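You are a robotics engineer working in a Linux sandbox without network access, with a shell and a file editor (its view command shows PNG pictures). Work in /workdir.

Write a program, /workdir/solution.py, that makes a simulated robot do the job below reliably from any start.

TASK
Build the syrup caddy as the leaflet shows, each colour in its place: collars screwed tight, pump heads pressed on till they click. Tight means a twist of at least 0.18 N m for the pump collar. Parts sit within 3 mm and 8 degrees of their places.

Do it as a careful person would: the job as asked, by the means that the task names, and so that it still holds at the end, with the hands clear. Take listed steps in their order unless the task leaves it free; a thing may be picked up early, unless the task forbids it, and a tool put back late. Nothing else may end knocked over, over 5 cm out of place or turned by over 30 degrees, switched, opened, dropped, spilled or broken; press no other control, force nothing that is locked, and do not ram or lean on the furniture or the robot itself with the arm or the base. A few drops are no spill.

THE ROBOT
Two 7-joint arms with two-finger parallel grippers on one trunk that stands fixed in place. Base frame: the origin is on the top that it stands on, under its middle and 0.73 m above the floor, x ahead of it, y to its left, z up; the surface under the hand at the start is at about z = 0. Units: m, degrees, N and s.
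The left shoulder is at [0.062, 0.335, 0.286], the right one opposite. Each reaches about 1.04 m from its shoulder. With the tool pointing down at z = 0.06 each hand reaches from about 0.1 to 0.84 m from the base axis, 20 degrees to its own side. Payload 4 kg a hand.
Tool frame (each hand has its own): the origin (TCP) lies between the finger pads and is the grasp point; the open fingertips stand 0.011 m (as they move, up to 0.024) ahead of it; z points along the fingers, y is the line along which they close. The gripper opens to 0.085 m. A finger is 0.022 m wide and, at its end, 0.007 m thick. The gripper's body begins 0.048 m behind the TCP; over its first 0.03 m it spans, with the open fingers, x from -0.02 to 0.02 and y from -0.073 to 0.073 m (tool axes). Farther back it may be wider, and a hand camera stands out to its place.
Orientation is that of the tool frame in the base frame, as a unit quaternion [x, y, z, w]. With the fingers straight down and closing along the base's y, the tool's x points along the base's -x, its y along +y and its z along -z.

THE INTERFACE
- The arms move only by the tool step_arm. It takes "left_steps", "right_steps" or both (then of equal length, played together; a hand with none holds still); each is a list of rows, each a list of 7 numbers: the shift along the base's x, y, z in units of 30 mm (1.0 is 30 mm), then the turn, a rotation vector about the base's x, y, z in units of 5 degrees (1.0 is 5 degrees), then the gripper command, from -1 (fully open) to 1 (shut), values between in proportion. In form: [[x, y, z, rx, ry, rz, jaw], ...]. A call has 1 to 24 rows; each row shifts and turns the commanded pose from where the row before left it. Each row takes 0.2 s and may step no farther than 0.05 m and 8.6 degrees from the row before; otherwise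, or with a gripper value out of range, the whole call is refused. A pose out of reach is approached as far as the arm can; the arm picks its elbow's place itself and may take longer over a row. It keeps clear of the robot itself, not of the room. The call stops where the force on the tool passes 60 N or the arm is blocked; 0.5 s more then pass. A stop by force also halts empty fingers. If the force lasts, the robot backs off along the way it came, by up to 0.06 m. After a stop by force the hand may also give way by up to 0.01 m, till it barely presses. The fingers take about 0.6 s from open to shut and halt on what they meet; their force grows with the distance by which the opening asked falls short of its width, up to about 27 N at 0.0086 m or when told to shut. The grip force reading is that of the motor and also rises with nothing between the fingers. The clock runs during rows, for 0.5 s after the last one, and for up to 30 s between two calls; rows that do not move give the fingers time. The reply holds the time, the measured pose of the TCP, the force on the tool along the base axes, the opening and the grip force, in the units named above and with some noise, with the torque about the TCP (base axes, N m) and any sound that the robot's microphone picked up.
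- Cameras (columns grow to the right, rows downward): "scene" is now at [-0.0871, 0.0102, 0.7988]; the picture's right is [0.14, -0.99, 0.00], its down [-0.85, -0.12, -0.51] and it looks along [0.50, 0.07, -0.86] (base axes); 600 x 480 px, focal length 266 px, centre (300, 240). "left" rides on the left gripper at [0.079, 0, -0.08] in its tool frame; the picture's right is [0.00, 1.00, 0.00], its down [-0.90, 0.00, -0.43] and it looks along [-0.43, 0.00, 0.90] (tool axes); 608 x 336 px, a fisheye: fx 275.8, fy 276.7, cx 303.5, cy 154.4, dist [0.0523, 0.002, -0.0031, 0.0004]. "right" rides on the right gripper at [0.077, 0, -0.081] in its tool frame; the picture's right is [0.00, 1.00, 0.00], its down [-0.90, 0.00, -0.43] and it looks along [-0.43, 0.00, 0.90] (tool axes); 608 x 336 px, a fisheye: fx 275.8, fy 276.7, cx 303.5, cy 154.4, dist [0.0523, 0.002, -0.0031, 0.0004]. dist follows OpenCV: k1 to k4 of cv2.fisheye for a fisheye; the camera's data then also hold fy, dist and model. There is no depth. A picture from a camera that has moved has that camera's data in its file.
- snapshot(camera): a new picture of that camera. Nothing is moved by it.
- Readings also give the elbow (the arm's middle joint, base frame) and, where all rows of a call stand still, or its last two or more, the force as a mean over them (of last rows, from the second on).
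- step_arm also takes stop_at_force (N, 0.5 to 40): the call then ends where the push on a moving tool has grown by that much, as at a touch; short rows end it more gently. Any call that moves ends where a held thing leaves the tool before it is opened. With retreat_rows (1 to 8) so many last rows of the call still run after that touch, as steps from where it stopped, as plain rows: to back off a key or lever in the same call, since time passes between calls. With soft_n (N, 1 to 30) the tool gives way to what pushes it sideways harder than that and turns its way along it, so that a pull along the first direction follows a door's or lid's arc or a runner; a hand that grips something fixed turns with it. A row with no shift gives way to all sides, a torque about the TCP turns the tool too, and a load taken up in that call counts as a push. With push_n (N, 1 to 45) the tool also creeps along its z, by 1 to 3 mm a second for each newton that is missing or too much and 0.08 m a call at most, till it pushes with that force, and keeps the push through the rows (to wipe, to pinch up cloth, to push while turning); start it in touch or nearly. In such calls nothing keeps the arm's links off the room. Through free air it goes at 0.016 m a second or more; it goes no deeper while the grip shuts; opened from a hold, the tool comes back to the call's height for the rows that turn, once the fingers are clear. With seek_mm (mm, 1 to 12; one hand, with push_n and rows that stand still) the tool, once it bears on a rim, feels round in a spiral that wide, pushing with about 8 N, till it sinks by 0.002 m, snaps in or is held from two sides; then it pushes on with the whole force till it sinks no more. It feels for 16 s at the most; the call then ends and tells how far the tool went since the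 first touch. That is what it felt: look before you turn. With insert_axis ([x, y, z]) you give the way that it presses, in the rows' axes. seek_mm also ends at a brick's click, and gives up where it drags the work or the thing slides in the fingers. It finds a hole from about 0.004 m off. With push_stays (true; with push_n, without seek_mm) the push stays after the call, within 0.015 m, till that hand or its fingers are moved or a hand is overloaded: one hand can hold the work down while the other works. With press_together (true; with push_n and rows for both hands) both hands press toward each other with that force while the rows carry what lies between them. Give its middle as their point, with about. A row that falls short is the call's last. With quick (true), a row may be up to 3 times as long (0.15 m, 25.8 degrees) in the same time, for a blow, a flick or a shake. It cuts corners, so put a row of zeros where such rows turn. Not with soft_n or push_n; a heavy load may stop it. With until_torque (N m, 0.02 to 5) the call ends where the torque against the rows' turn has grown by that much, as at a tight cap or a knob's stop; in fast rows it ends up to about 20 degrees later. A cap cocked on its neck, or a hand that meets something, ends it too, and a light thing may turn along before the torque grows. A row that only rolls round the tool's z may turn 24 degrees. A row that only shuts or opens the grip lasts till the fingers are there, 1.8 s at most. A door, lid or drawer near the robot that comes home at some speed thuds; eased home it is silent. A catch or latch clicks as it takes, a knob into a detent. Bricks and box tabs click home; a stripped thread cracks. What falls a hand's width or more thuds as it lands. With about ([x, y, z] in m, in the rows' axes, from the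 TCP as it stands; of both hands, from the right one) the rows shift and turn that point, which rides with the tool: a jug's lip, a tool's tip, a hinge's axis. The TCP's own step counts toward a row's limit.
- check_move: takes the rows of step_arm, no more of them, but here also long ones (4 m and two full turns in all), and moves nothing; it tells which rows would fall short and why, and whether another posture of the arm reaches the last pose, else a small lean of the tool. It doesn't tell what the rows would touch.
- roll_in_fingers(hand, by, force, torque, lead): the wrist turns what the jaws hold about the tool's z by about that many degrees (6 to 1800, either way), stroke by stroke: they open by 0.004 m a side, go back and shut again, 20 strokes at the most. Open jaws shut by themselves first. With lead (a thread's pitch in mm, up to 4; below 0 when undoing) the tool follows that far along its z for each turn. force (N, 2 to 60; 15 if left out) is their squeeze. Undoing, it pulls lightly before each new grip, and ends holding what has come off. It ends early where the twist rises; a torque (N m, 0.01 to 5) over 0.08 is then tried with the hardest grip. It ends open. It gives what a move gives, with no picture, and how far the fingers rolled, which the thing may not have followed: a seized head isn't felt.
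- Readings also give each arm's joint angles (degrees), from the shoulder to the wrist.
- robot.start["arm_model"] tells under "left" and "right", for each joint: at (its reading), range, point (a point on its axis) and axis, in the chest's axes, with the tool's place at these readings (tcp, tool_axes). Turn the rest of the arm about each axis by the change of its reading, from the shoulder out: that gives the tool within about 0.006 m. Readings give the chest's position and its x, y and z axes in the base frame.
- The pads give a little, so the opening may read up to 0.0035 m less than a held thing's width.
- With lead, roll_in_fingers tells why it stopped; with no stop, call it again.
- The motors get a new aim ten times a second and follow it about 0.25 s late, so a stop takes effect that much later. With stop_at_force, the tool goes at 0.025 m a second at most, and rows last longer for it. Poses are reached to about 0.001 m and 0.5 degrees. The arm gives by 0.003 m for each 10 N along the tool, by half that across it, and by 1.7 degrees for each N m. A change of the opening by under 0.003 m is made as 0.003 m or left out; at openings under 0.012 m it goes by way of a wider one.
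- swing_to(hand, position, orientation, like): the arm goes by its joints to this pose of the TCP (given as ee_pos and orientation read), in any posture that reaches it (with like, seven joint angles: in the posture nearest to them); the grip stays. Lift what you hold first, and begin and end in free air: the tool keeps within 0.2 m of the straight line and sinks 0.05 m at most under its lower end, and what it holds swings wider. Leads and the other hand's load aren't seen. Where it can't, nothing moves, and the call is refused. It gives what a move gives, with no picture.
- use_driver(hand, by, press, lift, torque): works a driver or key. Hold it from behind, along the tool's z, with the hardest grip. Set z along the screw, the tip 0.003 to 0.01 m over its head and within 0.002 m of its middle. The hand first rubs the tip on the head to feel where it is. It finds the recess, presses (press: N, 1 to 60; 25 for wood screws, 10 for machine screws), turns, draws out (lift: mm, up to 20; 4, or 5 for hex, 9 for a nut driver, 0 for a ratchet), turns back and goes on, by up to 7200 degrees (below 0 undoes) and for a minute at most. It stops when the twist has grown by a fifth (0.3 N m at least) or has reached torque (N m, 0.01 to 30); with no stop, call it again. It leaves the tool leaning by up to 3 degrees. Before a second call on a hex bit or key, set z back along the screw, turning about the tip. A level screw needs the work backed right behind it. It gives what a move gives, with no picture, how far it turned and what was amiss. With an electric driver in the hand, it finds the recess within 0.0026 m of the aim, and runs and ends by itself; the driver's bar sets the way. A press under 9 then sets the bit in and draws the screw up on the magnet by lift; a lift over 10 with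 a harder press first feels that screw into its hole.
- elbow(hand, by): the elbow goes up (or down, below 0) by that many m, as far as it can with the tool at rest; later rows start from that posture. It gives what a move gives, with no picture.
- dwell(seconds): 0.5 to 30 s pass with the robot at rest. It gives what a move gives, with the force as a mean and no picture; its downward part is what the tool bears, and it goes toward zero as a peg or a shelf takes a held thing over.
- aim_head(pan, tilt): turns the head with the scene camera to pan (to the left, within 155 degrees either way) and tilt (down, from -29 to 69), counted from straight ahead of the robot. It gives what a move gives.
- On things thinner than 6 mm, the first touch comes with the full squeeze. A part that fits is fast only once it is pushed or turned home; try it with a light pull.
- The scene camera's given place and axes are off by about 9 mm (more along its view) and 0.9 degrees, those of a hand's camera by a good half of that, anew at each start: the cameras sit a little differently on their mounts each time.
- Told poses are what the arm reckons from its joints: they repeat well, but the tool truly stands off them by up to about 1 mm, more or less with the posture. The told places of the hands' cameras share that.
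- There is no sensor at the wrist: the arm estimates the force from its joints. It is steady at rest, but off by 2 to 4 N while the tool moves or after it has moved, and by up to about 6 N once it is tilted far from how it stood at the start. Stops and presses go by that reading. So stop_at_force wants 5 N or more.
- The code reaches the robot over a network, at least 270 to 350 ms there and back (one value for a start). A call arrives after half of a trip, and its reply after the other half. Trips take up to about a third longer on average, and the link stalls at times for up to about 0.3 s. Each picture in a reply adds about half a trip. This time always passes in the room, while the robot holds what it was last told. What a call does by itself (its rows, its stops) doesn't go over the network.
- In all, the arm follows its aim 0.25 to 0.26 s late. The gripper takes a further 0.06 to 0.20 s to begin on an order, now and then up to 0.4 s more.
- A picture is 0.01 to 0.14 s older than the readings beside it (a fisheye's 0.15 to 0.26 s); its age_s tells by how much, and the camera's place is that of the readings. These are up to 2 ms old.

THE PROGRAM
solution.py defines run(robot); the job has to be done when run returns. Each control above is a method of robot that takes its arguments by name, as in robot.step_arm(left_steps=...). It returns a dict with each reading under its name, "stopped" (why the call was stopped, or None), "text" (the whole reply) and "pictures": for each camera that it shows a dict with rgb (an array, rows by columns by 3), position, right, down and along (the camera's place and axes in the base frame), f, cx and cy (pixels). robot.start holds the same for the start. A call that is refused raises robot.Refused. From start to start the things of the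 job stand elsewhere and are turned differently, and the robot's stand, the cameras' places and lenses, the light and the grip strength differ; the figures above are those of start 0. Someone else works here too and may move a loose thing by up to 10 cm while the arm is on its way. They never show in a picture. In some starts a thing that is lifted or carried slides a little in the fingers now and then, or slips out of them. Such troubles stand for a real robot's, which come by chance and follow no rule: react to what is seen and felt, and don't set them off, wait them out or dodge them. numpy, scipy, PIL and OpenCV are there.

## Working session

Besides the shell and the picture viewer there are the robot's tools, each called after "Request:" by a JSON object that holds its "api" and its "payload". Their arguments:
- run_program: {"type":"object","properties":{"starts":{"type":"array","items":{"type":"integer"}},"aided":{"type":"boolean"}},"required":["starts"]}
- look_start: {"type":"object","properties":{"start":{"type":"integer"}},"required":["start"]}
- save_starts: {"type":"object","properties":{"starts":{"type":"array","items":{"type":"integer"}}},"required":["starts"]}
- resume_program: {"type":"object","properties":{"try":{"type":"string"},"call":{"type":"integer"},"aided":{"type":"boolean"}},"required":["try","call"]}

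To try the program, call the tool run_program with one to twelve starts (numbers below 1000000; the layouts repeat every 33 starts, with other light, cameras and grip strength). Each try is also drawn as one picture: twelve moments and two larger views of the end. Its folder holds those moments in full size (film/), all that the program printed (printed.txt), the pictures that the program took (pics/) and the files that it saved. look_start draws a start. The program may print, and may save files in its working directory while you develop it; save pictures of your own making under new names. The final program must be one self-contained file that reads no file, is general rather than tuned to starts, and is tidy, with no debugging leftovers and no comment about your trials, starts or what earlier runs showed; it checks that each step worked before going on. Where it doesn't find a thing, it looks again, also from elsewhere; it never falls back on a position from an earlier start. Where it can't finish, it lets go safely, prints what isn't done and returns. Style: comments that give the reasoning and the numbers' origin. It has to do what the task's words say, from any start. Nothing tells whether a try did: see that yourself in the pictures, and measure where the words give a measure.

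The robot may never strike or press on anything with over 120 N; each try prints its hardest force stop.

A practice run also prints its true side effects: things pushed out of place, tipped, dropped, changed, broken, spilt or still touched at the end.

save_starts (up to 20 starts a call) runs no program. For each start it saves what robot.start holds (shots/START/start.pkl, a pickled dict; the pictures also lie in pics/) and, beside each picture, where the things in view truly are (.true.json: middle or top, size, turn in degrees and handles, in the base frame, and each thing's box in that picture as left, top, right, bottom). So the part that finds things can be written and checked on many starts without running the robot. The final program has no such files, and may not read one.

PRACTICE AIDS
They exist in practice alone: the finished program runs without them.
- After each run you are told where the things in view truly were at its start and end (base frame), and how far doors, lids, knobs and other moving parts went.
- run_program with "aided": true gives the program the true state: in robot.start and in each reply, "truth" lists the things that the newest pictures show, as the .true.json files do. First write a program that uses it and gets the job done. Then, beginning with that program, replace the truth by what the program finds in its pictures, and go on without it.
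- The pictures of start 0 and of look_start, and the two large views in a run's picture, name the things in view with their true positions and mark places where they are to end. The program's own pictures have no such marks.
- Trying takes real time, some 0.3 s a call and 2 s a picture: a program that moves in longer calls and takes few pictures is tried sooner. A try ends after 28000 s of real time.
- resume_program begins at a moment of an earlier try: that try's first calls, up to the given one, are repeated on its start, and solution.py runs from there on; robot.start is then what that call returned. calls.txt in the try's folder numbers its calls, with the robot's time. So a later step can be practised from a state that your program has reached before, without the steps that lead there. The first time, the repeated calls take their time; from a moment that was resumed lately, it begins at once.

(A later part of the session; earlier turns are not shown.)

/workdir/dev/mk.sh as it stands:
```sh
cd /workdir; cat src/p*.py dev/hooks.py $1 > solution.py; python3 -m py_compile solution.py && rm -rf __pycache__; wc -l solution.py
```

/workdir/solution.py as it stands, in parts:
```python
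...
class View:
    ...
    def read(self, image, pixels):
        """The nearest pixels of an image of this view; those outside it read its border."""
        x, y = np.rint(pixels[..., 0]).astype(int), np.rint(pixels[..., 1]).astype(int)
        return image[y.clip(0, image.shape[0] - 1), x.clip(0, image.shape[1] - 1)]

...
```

```bash
cd /workdir; cat src/p6_plan.py; sh dev/mk.sh; python3 -c "import ast;ast.parse(open('solution.py').read())"
```

```text
# ---------------------------------------------------------------------------------- choosing grasps

BACK = 0.05     # the hand comes in and leaves along its fingers over this distance
GAP = 0.014     # it opens this much wider than the part

STEEPEST = {'bottle': 32, 'pump': 90, 'collar': 47, 'head': 20, 'plate': 90}  # most lean of the hand that builds it in

# Where the pads can hold each kind: height on its axis (mm), width there (mm), turns about the axis, leans away
# from the axis, how far the fingertips reach past that place (mm), and a cost for being less firm.
SQUARE, ROUND = range(0, 360, 90), range(0, 360, 15)
GRIPS = {
    'bottle': [(74, 54, SQUARE, (0, 10, 20, 30, 45), 23, 0.0), (74, 54, SQUARE, (0, 10, 20, 30, 45), 10, 1.0),
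               (56, 54, SQUARE, (40, 50, 60, 75, 90), 14, 0.2), (28, 50, SQUARE, (75, 90, 105, 120, 135, 180), 14, 0.4),
               (97, 27.5, ROUND, (0, 10, 20, 30), 5, 1.5)],
    'pump': [(114, 12, ROUND, (0, 15, 30), 10, 0.0), (116, 12, ROUND, (45, 60, 75), 5, 0.2), (82, 20, ROUND, (90, 110, 130), 6, 0.4)],
    'collar': [(12, 36, ROUND, (0, 15, 30), 8, 0.0), (11, 36, ROUND, (0, 20, 35, 45, 60, 90, 120, 140, 160, 180), 2, 0.6)],
    'head': [(17, 28, ROUND, (0, 15, 30), 11, 0.0), (17, 28, ROUND, (0, 20, 35, 50, 70, 90, 110, 130), 4, 0.8),
             (6, 21.5, ROUND, (180, 160), 4, 0.3), (0, 21.5, ROUND, (90, 105, 120, 140), 6, 0.5)],
    'plate': [(26, 46, (90, 270), (0, 20, 25, 30, 35, 42, 50, 60), 8, 0.0), (28, 4, (0, 180), (0, 30), 10, 0.5),
              (8, 46, (90, 270), (90,), 1.5, 1.0), (18, 46, (90, 270), (90,), 1.5, 1.0)],
}


@dataclass(eq=False)
class Grasp:
    pose: np.ndarray    # of the tool, in the part's frame
    width: float
    cost: float = 0.0
    style: tuple = ()   # grasps of one style are alike but for the part's symmetry


@functools.cache
def grasps_of(kind):
    """All grasps in which nothing but the pads touches the part."""
    part, grasps = Thing(kind, pose=shift()), []
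    for row, (height, width, turns, leans, bite, cost) in enumerate(GRIPS[kind]):
        shut, opened = hand_balls(width * MM), hand_balls(width * MM + GAP)
        fingertip = shut[:PAD_BALLS, 2].max() + 3 * MM
        for yaw, lean in itertools.product(turns, sorted({way * lean % 360 for lean in leans for way in (1, -1)})):
            pose = tool_pose(0, 0, height * MM, yaw, lean) @ shift(z=bite * MM - fingertip)
            gaps = [part.distance(carry(pose, balls[:, :3])) - balls[:, 3] for balls in (shut, opened)]
            if gaps[0][:PAD_BALLS].min() > -MM and gaps[0][PAD_BALLS:].min() > 0 and gaps[1].min() > 3 * MM:
                hidden = 0.6 * np.sin(np.radians(yaw)) ** 2 * (kind == 'head')     # a spout aside hides behind a finger
                grasps.append(Grasp(pose, width * MM, cost + hidden, (row, lean, yaw % (360 // SYMMETRY[kind]))))
    return grasps


def spins(pose, count):
    return np.array([pose @ turn('z', 360 * k / count) for k in range(count)])


def ball_gap(a, b):
    return (norm(a[:, None, :3] - b[None, :, :3]) - a[:, None, 3] - b[None, :, 3]).min()


class Planner:
    """Rates the ways to take a part and to get rid of it again. Costs are about 1 for each thing that is awkward."""

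    def __init__(self, world, arms):
        self.world, self.arms = world, arms
        self.failed = []    # tool poses at which something went wrong

    def rate(self, arm, part, tools, widths, measured=False):
        """The cost of coming to each tool pose with the part between the fingers; infinite where it can't be done.

        Plans keep 3 mm and 6 degrees in reserve, most of which may be used up once the part has been measured.
        """
        least, least_room = (0.5 * MM, 2) if measured or arm.held is part else (3 * MM, 6)
        joints, room = arm.chain.solve(tools)
        tilt = 180 - tilt_of(tools)
        costs = np.full(len(tools), np.inf)
        obstacles = [thing for thing in self.world.things if thing is not part] + arm.other.parked
        for width in set(widths):
            rows = np.flatnonzero((widths == width) & (room > least_room) & (tilt < 80))
            gaps = np.full(len(tools), 0.05)
            shut, opened = hand_balls(width), hand_balls(width + GAP)
            below = (part.corners[:, 2].max() if part.kind in ('bottle', 'pump') else 0.03)
            stops = [(0, 0, shut), (0, 0, opened), (0.4, 0, opened), (1, 0, opened), (1, 0.4, opened), (1, 1, opened),
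                     (0, 0.15, shut), (0, 0.4, shut), (0, 1, shut)]
            for back, up, balls in stops:
                if not len(rows):
                    break
                poses = tools[rows] @ shift(z=-back * BACK)
                lift = (self.world.skyline(part) + (0.02 if back else below - 0.01) - poses[:, 2, 3]).clip(0)
                poses = moved(poses, np.outer(up * lift, UP))
                there, spare = arm.chain.solve(poses)
                room[rows] = np.where(np.abs(there - joints[rows]).max(1) < 1.4, np.minimum(room[rows], spare), -90)
                everything = np.concatenate([carry_balls(poses, balls), arm.chain.balls(there)[1]], 1)
                gaps[rows] = np.minimum(gaps[rows], self.world.clearance(everything, obstacles))
                rows = rows[(gaps[rows] > least) & (room[rows] > least_room)]
            costs[rows] = ((tilt / 35) ** 2 + 1.5 * ramp(gaps, 9 * MM, 3 * MM) ** 2 + 0.3 * ramp(gaps, 0.03, 0.0)
                           + ramp(room, 25, 5) ** 2 + 0.1 * np.abs(joints - arm.joints).max(1))[rows]
        for pose in self.failed:
            costs += 1.5 * (norm(tools[:, :3, 3] - pose[:3, 3]) < 0.02) * (np.abs(tools - pose).max((1, 2)) < 0.4)
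        return costs

    def picks(self, arm, part, pose):
        """For each style, the best grasp of the part at that pose, with its cost."""
        grasps, best = grasps_of(part.kind), {}
        costs = self.rate(arm, part, pose @ np.array([grasp.pose for grasp in grasps]), np.array([grasp.width for grasp in grasps]))
        for cost, grasp in sorted(zip(costs, grasps), key=lambda rated: rated[0]):
            if np.isfinite(cost):
                best.setdefault(grasp.style, (cost + grasp.cost, grasp))
        return list(best.values())

    def places(self, arm, part, grasps, poses):
        """For each grasp, the cost of the best of these poses for the part, and that pose."""
        tools = poses[None] @ np.array([grasp.pose for grasp in grasps]).reshape(-1, 1, 4, 4)
        widths = np.repeat([grasp.width for grasp in grasps], len(poses))
        costs = self.rate(arm, part, tools.reshape(-1, 4, 4), widths).reshape(len(grasps), len(poses))
        return [(row.min(), poses[row.argmin()]) for row in costs]

    def direct(self, arm, part, grasps):
        """For each grasp, the cost of building the part in with it and the pose that the part then takes."""
        goals = spins(self.world.caddy.pose @ part.seat, SYMMETRY[part.kind])
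        steepest = STEEPEST[part.kind] + 5 * (arm.held is part)
        return [(cost if 180 - tilt_of(grasp.pose) <= steepest else np.inf, pose)
                for grasp, (cost, pose) in zip(grasps, self.places(arm, part, grasps, goals))]

    def onward(self, part, pose):
        """The least cost of taking the part from a pose straight to its place."""
        costs = [np.inf]
        for arm in self.arms:
            picks = self.picks(arm, part, pose)
            if picks:
                ends = self.direct(arm, part, [grasp for _, grasp in picks])
                costs += [first + second for (first, _), (second, _) in zip(picks, ends)]
        return min(costs)

    def stages(self, part):
        """Where the part can wait upright for a new grasp: in an empty holder, or on a free spot in the middle."""
        world = self.world
        others = [thing for thing in world.things if thing is not part]
        if part.kind in HOLDERS:
            holders = [thing.pose for thing in others if thing.kind == HOLDERS[part.kind]]
            if part.kind == 'plate':
                holders += [world.caddy.pose @ seat_of('plate', place) for place in range(3)]
            taken = [thing.pose for thing in world.things if thing.kind == part.kind and thing.sure and thing not in (arm.held for arm in self.arms)]
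            return [spins(pose, SYMMETRY[part.kind]) for pose in holders if all(norm((pose - other)[:3, 3]) > 0.02 for other in taken)]
        return [spins(shift(*spot), 12) for spot in self.free_spots(part)]

    def free_spots(self, part):
        """A few level spots on the top that are far from everything else."""
        spots = grid(np.arange(0.15, 0.5, 0.02), np.arange(-0.3, 0.31, 0.02), [0.0]).reshape(-1, 3)
        floor = self.world.floor_at(spots[:, None] + Prism(0, 0, 100).corners)
        space = np.min([thing.distance(spots + 0.02 * UP) for thing in self.world.things if thing is not part], 0)
        worth = np.where((np.ptp(floor, axis=1) == 0) & (space > 0.05), space.clip(None, 0.08) * 3 - norm(spots - (0.25, 0, 0)), -9)
        chosen = []
        while len(chosen) < 4 and worth.max() > -9:
            best = worth.argmax()
            chosen.append(spots[best] + floor[best, 0] * UP)
            worth[norm(spots - spots[best]) < 0.07] = -9
        return chosen

    def to_be_rid(self, arm):
        """A tool pose for leaving the held part on a free spot in any way: the one from which it falls least."""
        part, load = arm.held, arm.load()
        turned = np.array([tool_pose(0, 0, 0, yaw, pitch) for yaw in range(0, 360, 30) for pitch in range(-60, 61, 15)])
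        balls, corners = carry_balls(turned, load), carry(turned @ inverse(arm.grasp), part.corners)
        heights = 4 * MM - (balls[..., 2] - balls[..., 3]).min(1)
        falls = heights + corners[..., 2].mean(1)
        tools = np.concatenate([moved(turned, spot + np.outer(heights, UP)) for spot in self.free_spots(part)] or [turned])
        costs = self.rate(arm, part, tools, np.full(len(tools), arm.width)) + np.resize(falls, len(tools)) / (5 * MM)
        if costs.min() == np.inf:
            raise Trouble(f'there is no place to leave the {part}')
        return tools[costs.argmin()]

    def staged(self, arm, part, grasps, known):
        """For each grasp, the cost of getting the part to its place by way of a stage, and its pose on that stage."""
        best = [(np.inf, None)] * len(grasps)
        for number, poses in enumerate(self.stages(part)):
            ends = self.places(arm, part, grasps, poses)
            if min(cost for cost, _ in ends) < np.inf:
                if number not in known:
                    known[number] = self.onward(part, poses[0])
                best = [min(old, (cost + known[number] + 1.5 + 0.2 * number, pose), key=lambda end: end[0]) for old, (cost, pose) in zip(best, ends)]
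        return best

    def cleared(self, arm, part, grasps):
        """For each grasp, the cost of laying the part down in the open, where more grasps reach it, and its pose there."""
        poses = []
        for spot, (up, _) in itertools.product(self.free_spots(part)[:2], RESTS[part.kind]):
            rest = resting(up) @ shift(*-part.middle)
            rest = moved(rest, -carry(rest, part.corners)[:, 2].min() * UP)
            poses += [shift(*spot) @ turn('z', yaw) @ rest for yaw in range(0, 360, 30) if norm((spot - part.centre)[:2]) > 0.03]
        return [(cost + 15, pose) for cost, pose in self.places(arm, part, grasps, np.array(poses))] if poses else []

    def handed(self, arm, part, grasps):
        """For each grasp, the cost of passing the part to the other hand, and the grasp that it can take it with."""
        takes = [grasp for grasp in grasps_of(part.kind) if 180 - tilt_of(grasp.pose) <= STEEPEST[part.kind]]
        styles = {grasp.style: grasp for grasp in takes}
        ends = dict(zip(styles, (cost for cost, _ in self.direct(arm.other, part, list(styles.values())))))
        takes.sort(key=lambda take: take.cost + min(ends[take.style], 4))

        def sweep(grasp):
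            """The fingers as they shut, and as they come in open."""
            shut, opened = (hand_balls(width)[:FINGER_BALLS] for width in (grasp.width, grasp.width + GAP))
            poses = np.array([grasp.pose @ shift(z=-back) for back in (0, 0.01, 0.025)])
            return carry_balls(grasp.pose[None], shut)[0], carry_balls(poses, opened).reshape(-1, 4)

        found = []
        for give in grasps:
            holding, leaving = sweep(give)
            best = (np.inf, None)
            for take in takes:
                cost = 4 + take.cost + min(ends[take.style], 4)
                if cost >= best[0]:
                    break
                if angle_between(give.pose[:3, 2], take.pose[:3, 2]) > 85:
                    taking, coming = sweep(take)
                    gap = min(ball_gap(holding, np.r_[taking, coming]), ball_gap(taking, leaving))
                    if gap > MM:
                        best = min(best, (cost + ramp(gap, 4 * MM, MM), take), key=lambda end: end[0])
            found.append(best)
        return found

    def best(self, part, choices, afresh=False):
        """From (arm, cost so far, grasp) choices, the cheapest (arm, grasp, way on, its target); plain ways come first."""
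        known, plans = {}, []
        ways = (('build', self.direct, 3.5), ('stage', functools.partial(self.staged, known=known), 10),
                ('pass', self.handed, 20), ('clear', self.cleared, 0))
        for way, ends_of, good_enough in ways[1:2] if afresh else ways:
            for arm in self.arms:
                own = sorted(((cost, grasp) for who, cost, grasp in choices if who is arm), key=lambda rated: rated[0])
                own = own if way == 'build' else own[:16]
                if own:
                    ends = ends_of(arm, part, [grasp for _, grasp in own])
                    plans += [(first + second, arm, grasp, way, target) for (first, grasp), (second, target) in zip(own, ends)]
            plan = min(plans, key=lambda plan: plan[0], default=(np.inf,))
            if plan[0] < good_enough:
                break
        if not np.isfinite(plan[0]):
            raise NoWay(f'no way was found to get the {part} to its place')
        return plan[1:]

    def to_pick(self, part):
        return self.best(part, [(arm, *rated) for arm in self.arms for rated in self.picks(arm, part, part.pose)])

    def to_go_on(self, arm, afresh=False):
        """The way on with the held part and its target; `afresh` asks for a stage, to get a new grasp."""
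        return self.best(arm.held, [(arm, 0.0, Grasp(arm.grasp, arm.width))], afresh)[2:]

    def meeting(self, giver, take):
        """A pose for the part in the air at which both arms are at ease and far from each other."""
        poses = np.tile(shift(0.36, 0, 0.36), (3000, 1, 1))
        poses[:, :3, :3] = Rotation.random(len(poses), random_state=0).as_matrix()
        ease, postures = 0, []
        for arm, grasp in ((giver, giver.grasp), (giver.other, take.pose)):
            (joints, room), (_, spare) = (arm.chain.solve(poses @ grasp @ shift(z=-back)) for back in (0, 1.5 * BACK))
            ease = ease + np.where(np.minimum(room, spare) > 8, np.minimum(room, spare).clip(None, 30) / 30 - arm.side * (poses @ grasp)[:, 1, 2], -99)
            postures.append(joints)
        for k in np.argsort(-ease)[:20]:
            balls = [arm.chain.balls(joints[k:k + 1])[1] for arm, joints in zip((giver, giver.other), postures)]
            if ease[k] > -50 and ball_gap(balls[0][0], balls[1][0]) > 0.05 and self.world.clearance(np.concatenate(balls, 1), self.world.things)[0] > 0.03:
                return poses[k]
        raise Trouble('the hands have no place to meet')
1916 solution.py
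```

Request:
{"api": "run_program", "payload": {"starts": [0,2,3,14,16,20], "aided": true}}

```text
start 0: the program ran to its end; ended at 1014 s after 380 calls; force stops 0; side effects: sp bottle1 is still touched; picture: runs/013_start0/film.png
truly, at the start (base frame, m): syrup caddy middle [0.337, 0.064, 0.023], turned -99.0 degrees; lime pump bottle middle [0.422, 0.333, 0.062], turned 111.0 degrees; syrup pump middle [0.255, -0.149, 0.078], turned -88.0 degrees; lime name plate middle [0.346, -0.265, 0.027], turned -88.0 degrees; mango pump bottle middle [0.35, 0.461, 0.062], turned 137.0 degrees; syrup pump middle [0.341, -0.146, 0.078], turned -88.0 degrees; mango name plate middle [0.432, -0.262, 0.027], turned -88.0 degrees; ginger pump bottle middle [0.333, 0.299, 0.062], turned -53.0 degrees; syrup pump middle [0.427, -0.143, 0.078], turned -88.0 degrees; ginger name plate middle [0.26, -0.268, 0.027], turned -88.0 degrees; pump collar middle [0.184, 0.306, 0.02], turned 113.0 degrees; pump head middle [0.486, -0.367, 0.012], turned -99.0 degrees; pump collar middle [0.454, -0.008, 0.011], turned -146.0 degrees; pump head middle [0.276, -0.359, 0.012], turned 76.0 degrees; pump collar middle [0.453, 0.127, 0.011], turned -112.0 degrees; pump head middle [0.343, -0.203, 0.021], turned -88.0 degrees
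truly, at the end (base frame, m): syrup caddy middle [0.337, 0.064, 0.023], turned -99.0 degrees; lime pump bottle middle [0.367, 0.149, 0.066], turned 81.0 degrees; syrup pump middle [0.34, -0.025, 0.092], turned -101.0 degrees; lime name plate middle [0.347, -0.272, 0.027], turned -88.0 degrees; mango pump bottle middle [0.31, 0.31, 0.623], turned -144.0 degrees; syrup pump middle [0.367, 0.149, 0.092], turned -37.0 degrees; mango name plate middle [0.433, -0.269, 0.027], turned -88.0 degrees; ginger pump bottle middle [0.34, -0.025, 0.066], turned -99.0 degrees; syrup pump middle [0.429, -0.15, 0.078], turned -88.0 degrees; ginger name plate middle [0.261, -0.275, 0.027], turned -88.0 degrees; pump collar middle [0.184, 0.306, 0.02], turned 113.0 degrees; pump head middle [0.486, -0.367, 0.012], turned -99.0 degrees; pump collar middle [0.454, -0.008, 0.011], turned -146.0 degrees; pump head middle [0.276, -0.359, 0.012], turned 76.0 degrees; pump collar middle [0.453, 0.127, 0.011], turned -112.0 degrees; pump head middle [0.344, -0.21, 0.021], turned -88.0 degrees
Trying again: the left hand was stopped: stopped in row 5 (left hand): the force on the tool changed by as much as was asked; the commanded pose now l
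Trying again: the left hand was stopped: stopped in row 6 (left hand): the force on the tool changed by as much as was asked; the commanded pose now l
Trying again: the left hand was stopped: stopped in row 5 (left hand): the force on the tool changed by as much as was asked; the commanded pose now l
Trying again: the left hand was stopped: stopped in row 6 (left hand): the force on the tool changed by as much as was asked; the commanded pose now l
Trying again: the left hand was stopped: stopped in row 5 (left hand): the force on the tool changed by as much as was asked; the commanded pose now l
Trying again: the left hand was stopped: stopped in row 6 (left hand): the force on the tool changed by as much as was asked; the commanded pose now l
Trying again: the left hand was stopped: stopped in row 5 (left hand): the force on the tool changed by as much as was asked; the commanded pose now l
Trying again: the left hand was stopped: stopped in row 6 (left hand): the force on the tool changed by as much as was asked; the commanded pose now l
Trying again: the left hand was stopped: stopped in row 10 (left hand): the force on the tool changed by as much as was asked; the commanded pose now 
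Trying again: no way was found to get the white pump to its place.
Trying again: no way was found to get the white pump to its place.
Trying again: no way was found to get the white pump to its place.
Trying again: no way was found to get the white pump to its place.
Trying again: no way was found to get the white pump to its place.
Stopped: the white pump couldn't be built in. Not done: white pump, black collar, black collar, black collar, lime head, mango head, ginger head, lime plate, mango plate, ginger plate

start 2: the program ran to its end; ended at 1388 s after 468 calls; force stops 0; side effects: none; picture: runs/013_start2/film.png
truly, at the start (base frame, m): syrup caddy middle [0.38, -0.05, 0.023], turned -90.0 degrees; lime pump bottle middle [0.389, 0.392, 0.053], turned -154.0 degrees; syrup pump middle [0.298, -0.261, 0.078], turned -86.0 degrees; lime name plate middle [0.392, -0.374, 0.027], turned -86.0 degrees; mango pump bottle middle [0.619, 0.272, 0.053], turned -91.0 degrees; syrup pump middle [0.384, -0.255, 0.078], turned -86.0 degrees; mango name plate middle [0.478, -0.368, 0.027], turned -86.0 degrees; ginger pump bottle middle [0.486, 0.076, 0.053], turned -13.0 degrees; syrup pump middle [0.47, -0.249, 0.078], turned -86.0 degrees; ginger name plate middle [0.307, -0.38, 0.027], turned -86.0 degrees; pump collar middle [0.269, 0.04, 0.011], turned 62.0 degrees; pump head middle [0.265, -0.449, 0.012], turned -174.0 degrees; pump collar middle [0.366, 0.144, 0.02], turned -149.0 degrees; pump head middle [0.562, -0.349, 0.012], turned 170.0 degrees; pump collar middle [0.42, 0.307, 0.02], turned 16.0 degrees; pump head middle [0.387, -0.312, 0.021], turned -86.0 degrees
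truly, at the end (base frame, m): syrup caddy middle [0.379, -0.049, 0.023], turned -90.0 degrees; lime pump bottle middle [0.396, 0.039, 0.066], turned 180.0 degrees; syrup pump middle [0.396, -0.137, 0.092], turned -42.0 degrees; lime name plate middle [0.339, 0.038, 0.031], turned 90.0 degrees; mango pump bottle middle [0.395, -0.049, 0.066], turned 180.0 degrees; syrup pump middle [0.395, 0.038, 0.092], turned -73.0 degrees; mango name plate middle [0.34, -0.049, 0.031], turned 90.0 degrees; ginger pump bottle middle [0.395, -0.137, 0.066], turned 0.0 degrees; syrup pump middle [0.396, -0.049, 0.092], turned -34.0 degrees; ginger name plate middle [0.339, -0.137, 0.031], turned 90.0 degrees; pump collar middle [0.395, -0.05, 0.116], turned 36.0 degrees; pump head middle [0.382, 0.039, 0.162], turned -91.0 degrees; pump collar middle [0.395, -0.137, 0.116], turned -129.0 degrees; pump head middle [0.383, -0.049, 0.162], turned -90.0 degrees; pump collar middle [0.396, 0.039, 0.116], turned 96.0 degrees; pump head middle [0.383, -0.137, 0.162], turned -90.0 degrees
The caddy is built.

start 3: the program ran to its end; ended at 1135 s after 392 calls; force stops 0; side effects: sp bottle1 is still touched; picture: runs/013_start3/film.png
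truly, at the start (base frame, m): syrup caddy middle [0.354, 0.02, 0.023], turned -105.0 degrees; lime pump bottle middle [0.238, 0.435, 0.053], turned -179.0 degrees; syrup pump middle [0.254, -0.215, 0.078], turned -90.0 degrees; lime name plate middle [0.34, -0.334, 0.027], turned -90.0 degrees; mango pump bottle middle [0.438, 0.417, 0.062], turned 32.0 degrees; syrup pump middle [0.34, -0.215, 0.078], turned -90.0 degrees; mango name plate middle [0.426, -0.334, 0.027], turned -90.0 degrees; ginger pump bottle middle [0.349, 0.398, 0.062], turned -10.0 degrees; syrup pump middle [0.426, -0.215, 0.078], turned -90.0 degrees; ginger name plate middle [0.254, -0.334, 0.027], turned -90.0 degrees; pump collar middle [0.286, 0.228, 0.02], turned -168.0 degrees; pump head middle [0.495, -0.393, 0.012], turned 75.0 degrees; pump collar middle [0.428, 0.327, 0.02], turned -77.0 degrees; pump head middle [0.108, -0.175, 0.012], turned 66.0 degrees; pump collar middle [0.627, 0.269, 0.011], turned -77.0 degrees; pump head middle [0.339, -0.272, 0.021], turned -90.0 degrees
truly, at the end (base frame, m): syrup caddy middle [0.354, 0.02, 0.023], turned -105.0 degrees; lime pump bottle middle [0.392, 0.101, 0.066], turned 75.0 degrees; syrup pump middle [0.253, -0.218, 0.078], turned -92.0 degrees; lime name plate middle [0.341, -0.336, 0.027], turned -89.0 degrees; mango pump bottle middle [0.308, 0.305, 0.62], turned 100.0 degrees; syrup pump middle [0.468, -0.021, 0.011], turned -22.0 degrees; mango name plate middle [0.427, -0.335, 0.027], turned -89.0 degrees; ginger pump bottle middle [0.347, -0.069, 0.066], turned -15.0 degrees; syrup pump middle [0.392, 0.102, 0.092], turned -34.0 degrees; ginger name plate middle [0.255, -0.337, 0.027], turned -89.0 degrees; pump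 collar middle [0.286, 0.228, 0.02], turned -168.0 degrees; pump head middle [0.495, -0.393, 0.012], turned 75.0 degrees; pump collar middle [0.428, 0.327, 0.02], turned -77.0 degrees; pump head middle [0.108, -0.175, 0.012], turned 66.0 degrees; pump collar middle [0.627, 0.269, 0.011], turned -77.0 degrees; pump head middle [0.339, -0.274, 0.021], turned -89.0 degrees
Trying again: the left hand was stopped: stopped in row 6 (left hand): the force on the tool changed by as much as was asked; the commanded pose now l
Trying again: the left hand was stopped: stopped in row 6 (left hand): the force on the tool changed by as much as was asked; the commanded pose now l
Trying again: the left hand was stopped: stopped in row 6 (left hand): the force on the tool changed by as much as was asked; the commanded pose now l
Trying again: the left hand was stopped: stopped in row 6 (left hand): the force on the tool changed by as much as was asked; the commanded pose now l
Trying again: the left hand was stopped: stopped in row 6 (left hand): the force on the tool changed by as much as was asked; the commanded pose now l
Trying again: the left hand was stopped: stopped in row 6 (left hand): the force on the tool changed by as much as was asked; the commanded pose now l
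Trying again: the right arm was stopped: stopped (right hand): the arm was blocked (forearm on something outside); the commanded pose is now the measu
Trying again: no way was found to get the white pump to its place.
Trying again: no way was found to get the white pump to its place.
Trying again: no way was found to get the white pump to its place.
Trying again: no way was found to get the white pump to its place.
Trying again: no way was found to get the white pump to its place.
Trying again: no way was found to get the white pump to its place.
Trying again: no way was found to get the white pump to its place.
Stopped: the white pump couldn't be built in. Not done: white pump, black collar, black collar, black collar, lime head, mango head, ginger head, lime plate, mango plate, ginger plate

start 14: the program ran to its end; ended at 1355 s after 452 calls; force stops 0; side effects: none; picture: runs/013_start14/film.png
truly, at the start (base frame, m): syrup caddy middle [0.374, -0.012, 0.023], turned -92.0 degrees; lime pump bottle middle [0.259, 0.44, 0.053], turned 149.0 degrees; syrup pump middle [0.304, -0.215, 0.078], turned -90.0 degrees; lime name plate middle [0.39, -0.334, 0.027], turned -90.0 degrees; mango pump bottle middle [0.159, 0.35, 0.053], turned -75.0 degrees; syrup pump middle [0.39, -0.215, 0.078], turned -90.0 degrees; mango name plate middle [0.476, -0.334, 0.027], turned -90.0 degrees; ginger pump bottle middle [0.441, 0.354, 0.062], turned 94.0 degrees; syrup pump middle [0.476, -0.215, 0.078], turned -90.0 degrees; ginger name plate middle [0.304, -0.334, 0.027], turned -90.0 degrees; pump collar middle [0.256, -0.108, 0.011], turned 23.0 degrees; pump head middle [0.598, -0.25, 0.012], turned 148.0 degrees; pump collar middle [0.301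, 0.349, 0.02], turned 116.0 degrees; pump head middle [0.458, -0.423, 0.012], turned -91.0 degrees; pump collar middle [0.386, 0.172, 0.015], turned -54.0 degrees; pump head middle [0.389, -0.272, 0.021], turned -90.0 degrees
truly, at the end (base frame, m): syrup caddy middle [0.374, -0.012, 0.023], turned -92.0 degrees; lime pump bottle middle [0.394, 0.075, 0.066], turned 88.0 degrees; syrup pump middle [0.387, -0.101, 0.092], turned -51.0 degrees; lime name plate middle [0.337, 0.077, 0.031], turned 87.0 degrees; mango pump bottle middle [0.391, -0.013, 0.066], turned -2.0 degrees; syrup pump middle [0.391, -0.012, 0.092], turned -38.0 degrees; mango name plate middle [0.231, 0.082, 0.002], turned -64.0 degrees; ginger pump bottle middle [0.387, -0.101, 0.066], turned 88.0 degrees; syrup pump middle [0.394, 0.075, 0.092], turned -66.0 degrees; ginger name plate middle [0.331, -0.098, 0.031], turned 87.0 degrees; pump collar middle [0.387, -0.101, 0.116], turned 9.0 degrees; pump head middle [0.381, 0.076, 0.162], turned -92.0 degrees; pump collar middle [0.394, 0.075, 0.116], turned 117.0 degrees; pump head middle [0.378, -0.011, 0.162], turned -93.0 degrees; pump collar middle [0.391, -0.013, 0.116], turned -81.0 degrees; pump head middle [0.374, -0.1, 0.162], turned -92.0 degrees
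Trying again: the right hand was stopped: stopped in row 2 (right hand): the held thing left the tool; the commanded pose is now the measured one.
Trying again: no way was found to get the mango plate to its place.
Trying again: no way was found to get the mango plate to its place.
Trying again: no way was found to get the mango plate to its place.
Trying again: no way was found to get the mango plate to its place.
Trying again: no way was found to get the mango plate to its place.
Trying again: no way was found to get the mango plate to its place.
Trying again: no way was found to get the mango plate to its place.
Trying again: no way was found to get the mango plate to its place.
Trying again: no way was found to get the mango plate to its place.
Trying again: no way was found to get the mango plate to its place.
Trying again: no way was found to get the mango plate to its place.
Trying again: no way was found to get the mango plate to its place.
Trying again: no way was found to get the mango plate to its place.
Trying again: no way was found to get the mango plate to its place.
Stopped: the mango plate couldn't be built in. Not done: mango plate

start 16: the program ran to its end; ended at 1288 s after 421 calls; force stops 0; side effects: none; picture: runs/013_start16/film.png
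truly, at the start (base frame, m): syrup caddy middle [0.403, 0.002, 0.023], turned -100.0 degrees; lime pump bottle middle [0.275, 0.312, 0.062], turned 79.0 degrees; syrup pump middle [0.282, -0.22, 0.078], turned -90.0 degrees; lime name plate middle [0.368, -0.339, 0.027], turned -90.0 degrees; mango pump bottle middle [0.328, 0.44, 0.053], turned -43.0 degrees; syrup pump middle [0.368, -0.22, 0.078], turned -90.0 degrees; mango name plate middle [0.454, -0.339, 0.027], turned -90.0 degrees; ginger pump bottle middle [0.435, 0.434, 0.053], turned -83.0 degrees; syrup pump middle [0.454, -0.22, 0.078], turned -90.0 degrees; ginger name plate middle [0.282, -0.339, 0.027], turned -90.0 degrees; pump collar middle [0.223, -0.016, 0.011], turned -32.0 degrees; pump head middle [0.557, -0.359, 0.012], turned 142.0 degrees; pump collar middle [0.458, 0.196, 0.02], turned 168.0 degrees; pump head middle [0.39, -0.417, 0.012], turned -92.0 degrees; pump collar middle [0.621, 0.274, 0.011], turned 17.0 degrees; pump head middle [0.367, -0.277, 0.021], turned -90.0 degrees
truly, at the end (base frame, m): syrup caddy middle [0.403, 0.002, 0.023], turned -100.0 degrees; lime pump bottle middle [0.435, 0.086, 0.066], turned 80.0 degrees; syrup pump middle [0.403, -0.088, 0.092], turned -108.0 degrees; lime name plate middle [0.379, 0.095, 0.031], turned 79.0 degrees; mango pump bottle middle [0.419, -0.001, 0.066], turned -100.0 degrees; syrup pump middle [0.419, -0.001, 0.092], turned -85.0 degrees; mango name plate middle [0.364, 0.009, 0.031], turned 80.0 degrees; ginger pump bottle middle [0.404, -0.088, 0.066], turned 170.0 degrees; syrup pump middle [0.435, 0.086, 0.092], turned -41.0 degrees; ginger name plate middle [0.348, -0.077, 0.031], turned 80.0 degrees; pump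 collar middle [0.404, -0.088, 0.116], turned -45.0 degrees; pump head middle [0.422, 0.088, 0.162], turned -98.0 degrees; pump collar middle [0.419, -0.001, 0.116], turned 140.0 degrees; pump head middle [0.406, 0.001, 0.162], turned -100.0 degrees; pump collar middle [0.435, 0.086, 0.116], turned 41.0 degrees; pump head middle [0.391, -0.086, 0.162], turned -99.0 degrees
Trying again: the fingers didn't close on the lime head as they should.
The caddy is built.

start 20: the program ran to its end; ended at 1486 s after 507 calls; force stops 2, the hardest at 78 N; side effects: none; picture: runs/013_start20/film.png
truly, at the start (base frame, m): syrup caddy middle [0.392, 0.04, 0.023], turned -89.0 degrees; lime pump bottle middle [0.659, 0.328, 0.053], turned 133.0 degrees; syrup pump middle [0.3, -0.161, 0.078], turned -91.0 degrees; lime name plate middle [0.384, -0.282, 0.027], turned -91.0 degrees; mango pump bottle middle [0.188, 0.389, 0.053], turned -100.0 degrees; syrup pump middle [0.386, -0.163, 0.078], turned -91.0 degrees; mango name plate middle [0.47, -0.283, 0.027], turned -91.0 degrees; ginger pump bottle middle [0.595, 0.452, 0.053], turned 51.0 degrees; syrup pump middle [0.472, -0.164, 0.078], turned -91.0 degrees; ginger name plate middle [0.298, -0.28, 0.027], turned -91.0 degrees; pump collar middle [0.273, 0.116, 0.011], turned 107.0 degrees; pump head middle [0.497, -0.07, 0.012], turned 82.0 degrees; pump collar middle [0.46, 0.27, 0.02], turned 19.0 degrees; pump head middle [0.579, -0.249, 0.012], turned 20.0 degrees; pump collar middle [0.503, 0.192, 0.011], turned 60.0 degrees; pump head middle [0.384, -0.22, 0.021], turned -91.0 degrees
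truly, at the end (base frame, m): syrup caddy middle [0.387, 0.059, 0.023], turned -89.0 degrees; lime pump bottle middle [0.252, 0.0, 0.053], turned 60.0 degrees; syrup pump middle [0.3, -0.161, 0.078], turned -91.0 degrees; lime name plate middle [0.384, -0.282, 0.027], turned -91.0 degrees; mango pump bottle middle [0.188, 0.389, 0.053], turned -100.0 degrees; syrup pump middle [0.386, -0.163, 0.078], turned -91.0 degrees; mango name plate middle [0.47, -0.283, 0.027], turned -91.0 degrees; ginger pump bottle middle [0.406, -0.029, 0.066], turned 1.0 degrees; syrup pump middle [0.472, -0.164, 0.078], turned -91.0 degrees; ginger name plate middle [0.298, -0.28, 0.027], turned -91.0 degrees; pump collar middle [0.273, 0.116, 0.011], turned 107.0 degrees; pump head middle [0.497, -0.07, 0.012], turned 82.0 degrees; pump collar middle [0.46, 0.27, 0.02], turned 19.0 degrees; pump head middle [0.579, -0.249, 0.012], turned 20.0 degrees; pump collar middle [0.503, 0.192, 0.011], turned 60.0 degrees; pump head middle [0.384, -0.22, 0.021], turned -91.0 degrees
Trying again: the ginger bottle doesn't seem to sit right.
Trying again: the left arm was stopped: stopped (left hand): the force on the tool passed its limit at 78 N (the readings are from after the stop); th
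Trying again: the left arm was stopped: stopped (left hand): the force on the tool passed its limit at 60 N (the readings are from after the stop); th
Trying again: the lime bottle doesn't go in.
Trying again: the lime bottle doesn't go in.
Trying again: the lime bottle doesn't go in.
Trying again: the lime bottle doesn't go in.
Trying again: the lime bottle doesn't go in.
Trying again: the lime bottle doesn't go in.
Trying again: the lime bottle doesn't go in.
Trying again: the lime bottle doesn't go in.
Trying again: the lime bottle doesn't go in.
Trying again: the lime bottle doesn't go in.
Trying again: the lime bottle doesn't go in.
Trying again: the lime bottle doesn't go in.
Stopped: the lime bottle couldn't be built in. Not done: lime bottle, mango bottle, white pump, white pump, white pump, black collar, black collar, black collar, lime head, mango head, ginger head, lime plat
```

```bash
cd /workdir; grep -nE "PRINT|CK|> build_in" runs/013_start0/log.txt | cut -c1-110 | head -30; echo; T=$(grep -m1 PRINT runs/013_start0/log.txt | awk '{print int($1)}'); W=230 dev/L 013_start0 $((T-60)) $((T+25))
```

```text
39:  94.7    25 CK 0 call 38
40:  94.7    25 > build_in (ginger bottle)
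73: 158.8    29 CK 1 call 56
74: 158.8    29 > build_in (lime bottle)
109: 204.4    33 CK 2 call 76
110: 204.4    33 > build_in (mango bottle)
146: 260.1    36 CK 3 call 96
147: 260.1    36 > build_in (white pump)
159: 274.9    39 PRINT Trying again: the left hand was stopped: stopped in row 5 (left hand): the force on the
160: 274.9    39 CK 4 call 105
161: 274.9    39 > build_in (white pump)
213: 316.1    47 PRINT Trying again: the left hand was stopped: stopped in row 6 (left hand): the force on the
214: 316.1    47 CK 5 call 123
215: 316.1    47 > build_in (white pump)
268: 351.2    52 PRINT Trying again: the left hand was stopped: stopped in row 5 (left hand): the force on the
269: 351.2    52 CK 6 call 140
270: 351.2    52 > build_in (white pump)
345: 393.0    61 PRINT Trying again: the left hand was stopped: stopped in row 6 (left hand): the force on the
346: 393.0    61 CK 7 call 157
347: 393.0    61 > build_in (white pump)
393: 444.9    68 PRINT Trying again: the left hand was stopped: stopped in row 5 (left hand): the force on the
394: 444.9    68 CK 8 call 176
395: 444.9    68 > build_in (white pump)
425: 483.4    72 PRINT Trying again: the left hand was stopped: stopped in row 6 (left hand): the force on the
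426: 483.4    72 CK 9 call 194
427: 483.4    72 > build_in (white pump)
469: 536.5    78 PRINT Trying again: the left hand was stopped: stopped in row 5 (left hand): the force on the
470: 536.5    78 CK 10 call 211
471: 536.5    78 > build_in (white pump)
522: 616.6    87 PRINT Trying again: the left hand was stopped: stopped in row 6 (left hand): the force on the

216 81 st l {10, sf: 12} [355.2 454.8 131.3|t170.0 y-43.6] F [1.0, 1.9, 1.8] w 0.0681 
216 fit mango bottle v29 [349.9 460.8 11.4|t0.2 y46.4] -> [348.7 461.4 11.1|t0.8 y45.9] share 0.54
216 fit mango bottle v29 [349.3 461.4 11.3|t0.7 y45.6] -> [348.8 461.4 11.3|t0.8 y45.9] share 0.54
216 = confirm (mango bottle v29) -> True [348.8 461.4 11.3|t0.8 y45.9] ERR[-1.1 -0.3  2.3] true t0 y137.0
220 83 st l {1} [355.7 453.9 131.7|t169.3 y-44.3] F [0.9, 0.7, 0.1] w 0.0681 
223 84 st l {13, sf: 9} [348.8 460.0 82.3|t169.2 y-44.0] F [2.3, 2.0, 1.9] w 0.0681 
225 85 st l {1} [349.0 460.0 82.8|t169.2 y-44.0] F [2.3, 2.4, 2.0] w 0.0533 
228 86 st l {9} [348.9 460.3 247.2|t169.2 y-44.0] F [3.1, 0.1, -2.0] w 0.0533 
228 fit mango bottle v30 [348.5 461.7 175.7|t1.0 y45.9] -> [347.4 460.4 175.2|t0.5 y46.2] share 0.54
228 search mango bottle v30 [348.5 461.7 175.7|t1.0 y45.9] -> [347.2 461.4 172.6|t0.6 y46.3] share 0.69
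228 = measure_held (left) -> v30 [347.2 461.4 172.6|t0.6 y46.3] ERR[-2.3  0.3 -0.4] true t0 y137.0 inhand [12.0 1.2 73.6|t168.9 y-90.3]
228 = to_go_on (left) -> (build [351.7 60.3 12.9|t0.3 y-9.0]) 
228 > insert (left [351.7 60.3 12.9|t0.3 y-9.0] True)
232 88 sw l [352.5 57.5 248.6|t169.3 y-99.3] F [0.4, -0.8, -1.4] w 0.0533 
238 89 st l {20, sf: 12} [352.3 58.5 135.0|t169.0 y-99.2] F [0.3, -1.5, 0.2] w 0.0533 
238 fit mango bottle v31 [352.0 60.9 60.4|t0.2 y-8.9] -> [352.0 60.4 61.0|t0.2 y-9.0] share 0.66
238 search mango bottle v31 [352.0 60.9 60.4|t0.2 y-8.9] -> [352.1 60.4 61.3|t0.2 y-9.0] share 0.67
238 = measure_held (left) -> v31 [352.0 60.4 61.0|t0.2 y-9.0] ERR[-0.   1.6  0. ] true t0 y81.0 inhand [12.3 1.0 72.9|t168.8 y-90.2]
238 fit metal caddy v31 [335.9 62.7 -0.1|t0.3 y-99.0] -> [336.7 62.5 -0.0|t0.3 y-99.0] share 0.43
238 = measure_seat (mango bottle v31) -> [352.6 60.1 12.9|t0.3 y-99.0] caddy [336.7 62.5 -0.0|t0.3 y-99.0] ERR[-0.2 -1.4 -0.5] true t0 y-99.0
240 91 st l {2, sf: 12} [353.5 57.5 124.9|t169.2 y-99.2] F [1.2, 1.5, 0.3] w 0.0533 
243 92 st l {17, sf: 15} [353.6 58.5 115.6|t169.1 y-99.2] F [0.3, 3.6, 1.1] w 0.0533 stopped in row 8 (left hand): the force on the tool changed by as much as was asked; the commanded pose now lies on the row's line, as far along 
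243 = lower (left [352.6 60.1 12.9|t0.3 y-9.0] 0.032 15) -> None high 28.7
257 93 st l {2, 'push_n': 15, 'seek_mm': 4, 'insert_axis': [0, 0, -1]} [353.1 61.0 85.0|t170.0 y-99.4] F [1.3, 0.4, -0.7] w 0.0533 stopped in row 2 (left hand): it sank and bears again, or is held from two sides; the commanded pos
257 = feel_in (15) -> left joints allow a turn about the tool's z of: [180.0, -290.0] | the left tool went since the first touch: [-0.0003, 0.0033, -0.0306] | stopped in row 2 (left hand): it sank and bears again, or is held from 
258 94 st l {1} [353.0 61.0 84.9|t170.0 y-99.6] F [1.7, 0.4, -1.5] w 0.0681 
260 95 st l {4} [351.1 52.2 134.5|t170.0 y-99.6] F [-0.6, -0.8, -1.3] w 0.0681 
260 fit metal caddy v32 [336.7 62.5 -0.0|t0.3 y-99.0] -> [336.8 63.4 -0.0|t0.3 y-99.0] share 0.37
260 = measure_seat (mango bottle v32) -> [352.7 60.9 13.0|t0.3 y-99.0] caddy [336.8 63.4 -0.0|t0.3 y-99.0] ERR[-0.1 -0.5 -0.5] true t0 y-99.0
260 fit mango bottle v32 [352.6 60.1 12.9|t0.3 y-9.0] -> [353.3 62.2 12.8|t0.3 y-10.2] share 0.51
260 = check (mango bottle v32) -> None [353.3 62.2 12.8|t0.3 y-10.2] ERR[ 0.1  0.3 -0.2] true t0 y81.0
260 CK 3 call 96
260 > build_in (white pump)
260 = to_pick (white pump) -> (left G(0, 0, 0) build [339.0 -25.9 23.3|t0.3 y6.0]) 
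264 97 st l {1} [351.2 52.3 134.0|t170.0 y-99.6] F [-0.9, -0.7, -1.2] w 0.0281 
266 98 st l {2} [351.7 52.0 198.9|t170.0 y-99.6] F [-0.8, -0.2, -1.6] w 0.0281 
268 99 sw l [255.9 -149.6 197.2|t179.9 y-103.1] F [0.3, 0.7, 0.7] w 0.0276 
270 101 st l {2, sf: 12} [257.7 -148.5 187.4|t179.5 y-103.0] F [0.8, 0.8, -0.4] w 0.0276 
270 fit white pump v34 [256.2 -149.1 9.1|t0.1 y2.0] -> [254.7 -149.8 9.1|t0.1 y2.2] share 0.67
270 = confirm (white pump v34) -> True [254.7 -149.8 9.1|t0.1 y2.0] ERR[-0.2 -0.9  0.1] true t0 y-88.0
271 103 st l {1} [255.0 -149.6 187.6|t179.5 y-103.1] F [1.3, 2.9, 0.3] w 0.0276 
273 104 st l {13, sf: 9} [255.0 -150.3 178.8|t179.9 y-103.0] F [0.1, 0.1, -1.7] w 0.0273 stopped in row 5 (left hand): the force on the tool changed by as much as was asked; the commanded pose now lies on the row's line, as far al
274 105 st l {1} [255.0 -150.3 178.8|t179.9 y-103.0] F [0.1, 0.2, -1.5] w 0.0273 
274 ! build_in (white pump) the left hand was stopped: stopped in row 5 (left hand): the force on the tool changed by as much as was asked; the commanded pose now lies on the row's line, as far along as the tool got
274 PRINT Trying again: the left hand was stopped: stopped in row 5 (left hand): the force on the tool changed by as much as was asked; the commanded pose now lies on the row's line, as far along as the tool got.
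274 CK 4 call 105
274 > build_in (white pump)
274 > find (white pump)
274 > look_at ([ 0.2548 -0.1499  0.04  ])
276 106 st l {1} [254.7 -149.7 197.6|t179.7 y-103.0] F [0.3, 0.5, -1.1] w 0.0273 
279 107 sw l [350.1 310.6 659.6|t145.1 y-0.0] F [-1.6, -1.3, -1.5] w 0.0273 
282 108 sw r [321.1 -174.3 192.0|t150.0 y-20.1] F [1.5, -0.2, 1.8] w 0.0681 
287 110 sw r [219.6 -88.8 192.5|t149.9 y119.9] F [3.2, 0.8, -0.1] w 0.0681 
291 112 sw r [258.6 -169.2 190.4|t179.8 y100.1] F [1.1, 1.6, 0.0] w 0.0681 
291 fit grey pump v36 [475.0 40.0 0.0|t0.0 y0.0] -> [473.7 42.9 -0.0|t0.0 y0.7] share 0.18
291 fit grey pump v35 [30.0 -80.0 0.0|t0.0 y0.0] -> [30.9 -78.1 -0.0|t0.0 y-0.1] share 0.12
291 fit white pump v36 [284.7 49.8 3.4|t83.7 y156.0] -> [287.1 51.9 3.4|t83.7 y154.0] share 0.20
291 fit white pump v36 [346.9 94.1 3.4|t83.7 y108.0] -> [346.9 94.1 3.4|t83.7 y108.0] share 0.00
291 fit white pump v36 [450.5 15.0 3.4|t83.7 y0.0] -> [450.0 21.5 3.4|t83.7 y1.2] share 0.17
291 fit white pump v36 [287.1 51.9 3.4|t83.7 y154.0] -> [286.5 54.1 4.1|t84.8 y153.2] share 0.00
291 fit white pump v36 [284.7 49.8 3.4|t83.7 y156.0] -> [284.6 52.4 4.4|t85.2 y155.1] share 0.00
291 fit white pump v35 [49.1 -63.8 3.4|t83.7 y168.0] -> [54.6 -58.0 3.3|t83.7 y160.9] share 0.44
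291 fit white pump v35 [210.9 -99.3 3.4|t83.7 y-12.0] -> [208.9 -95.5 3.4|t83.7 y-8.2] share 0.21
291 fit white pump v35 [104.0 -72.3 3.4|t83.7 y-12.0] -> [104.6 -74.5 3.3|t83.7 y-13.6] share 0.31
291 fit white pump v35 [8.8 -64.7 3.4|t83.7 y156.0] -> [7.6 -64.7 3.4|t83.7 y156.0] share 0.20
291 fit white pump v35 [1.9 21.0 3.4|t83.7 y108.0] -> [1.6 19.3 3.3|t83.7 y109.8] share 0.15
291 fit white pump v35 [104.6 -74.5 3.3|t83.7 y-13.6] -> [104.9 -74.0 2.1|t82.9 y-12.1] share 0.31
291 fit white pump v35 [104.0 -72.3 3.4|t83.7 y-12.0] -> [104.1 -73.4 1.3|t82.4 y-14.4] share 0.31
291 fit white pump v35 [63.9 -82.4 72.4|t120.0 y156.0] -> [63.4 -87.3 68.3|t114.2 y156.0] share 0.45
291 fit white pump v35 [-53.8 -23.1 27.8|t90.0 y156.0] -> [-53.6 -23.8 20.7|t84.1 y161.0] share 0.45
291 fit white pump v35 [-21.5 -52.6 16.4|t60.0 y168.0] -> [-18.7 -51.4 13.1|t57.7 y167.7] share 0.53
291 fit white pump v35 [76.8 -65.5 27.8|t90.0 y-12.0] -> [76.5 -63.2 29.8|t91.0 y-171.0] share 0.37
291 fit white pump v35 [88.7 -108.7 121.5|t150.0 y120.0] -> [89.7 -107.3 120.4|t149.8 y119.3] share 0.19
291 fit white pump v35 [41.5 -46.3 121.5|t150.0 y-48.0] -> [39.4 -44.5 121.7|t148.3 y-47.4] share 0.33
291 fit white pump v35 [-35.4 -38.8 72.4|t120.0 y-12.0] -> [-31.5 -38.2 77.3|t124.8 y-12.4] share 0.27
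291 fit white pump v35 [36.9 -65.0 138.0|t180.0 y-132.0] -> [39.0 -57.9 138.3|t175.9 y-131.7] share 0.23
291 fit white pump v35 [33.0 -99.8 121.5|t150.0 y24.0] -> [34.6 -102.0 121.7|t150.3 y23.7] share 0.21
291 fit white pump v35 [27.8 -20.2 86.2|t120.0 y-60.0] -> [21.5 -23.4 82.9|t118.2 y-60.2] share 0.28
291 fit white pump v35 [36.9 -65.0 138.0|t180.0 y132.0] -> [39.8 -60.6 140.5|t177.0 y131.4] share 0.27
291 fit white pump v35 [97.6 -116.3 2.5|t60.0 y-48.0] -> [98.7 -113.1 -1.2|t56.2 y-47.7] share 0.37
291 fit white pump v35 [50.7 -65.0 138.0|t180.0 y36.0] -> [52.5 -63.9 136.9|t179.2 y35.5] share 0.34
291 fit white pump v35 [76.2 0.1 13.9|t90.0 y48.0] -> [77.0 -0.9 7.5|t84.4 y46.4] share 0.28
291 fit white pump v35 [-18.7 -51.4 13.1|t57.7 y167.7] -> [-16.3 -52.1 11.2|t55.8 y166.3] share 0.61
291 fit white pump v35 [-53.6 -23.8 20.7|t84.1 y161.0] -> [-55.4 -27.1 21.0|t83.7 y158.5] share 0.50
291 fit white pump v35 [63.4 -87.3 68.3|t114.2 y156.0] -> [63.0 -85.5 70.2|t115.6 y155.0] share 0.52
291 = recognise (white pump) -> 0.7 [257.5 -149.2 9.7|t0.6 y1.3] ERR[1.9 0.2 0.7] true t0 y-88.0
291 = to_pick (white pump) -> (left G(0, 0, 0) build [339.0 -25.9 23.3|t0.3 y-54.0]) 
```

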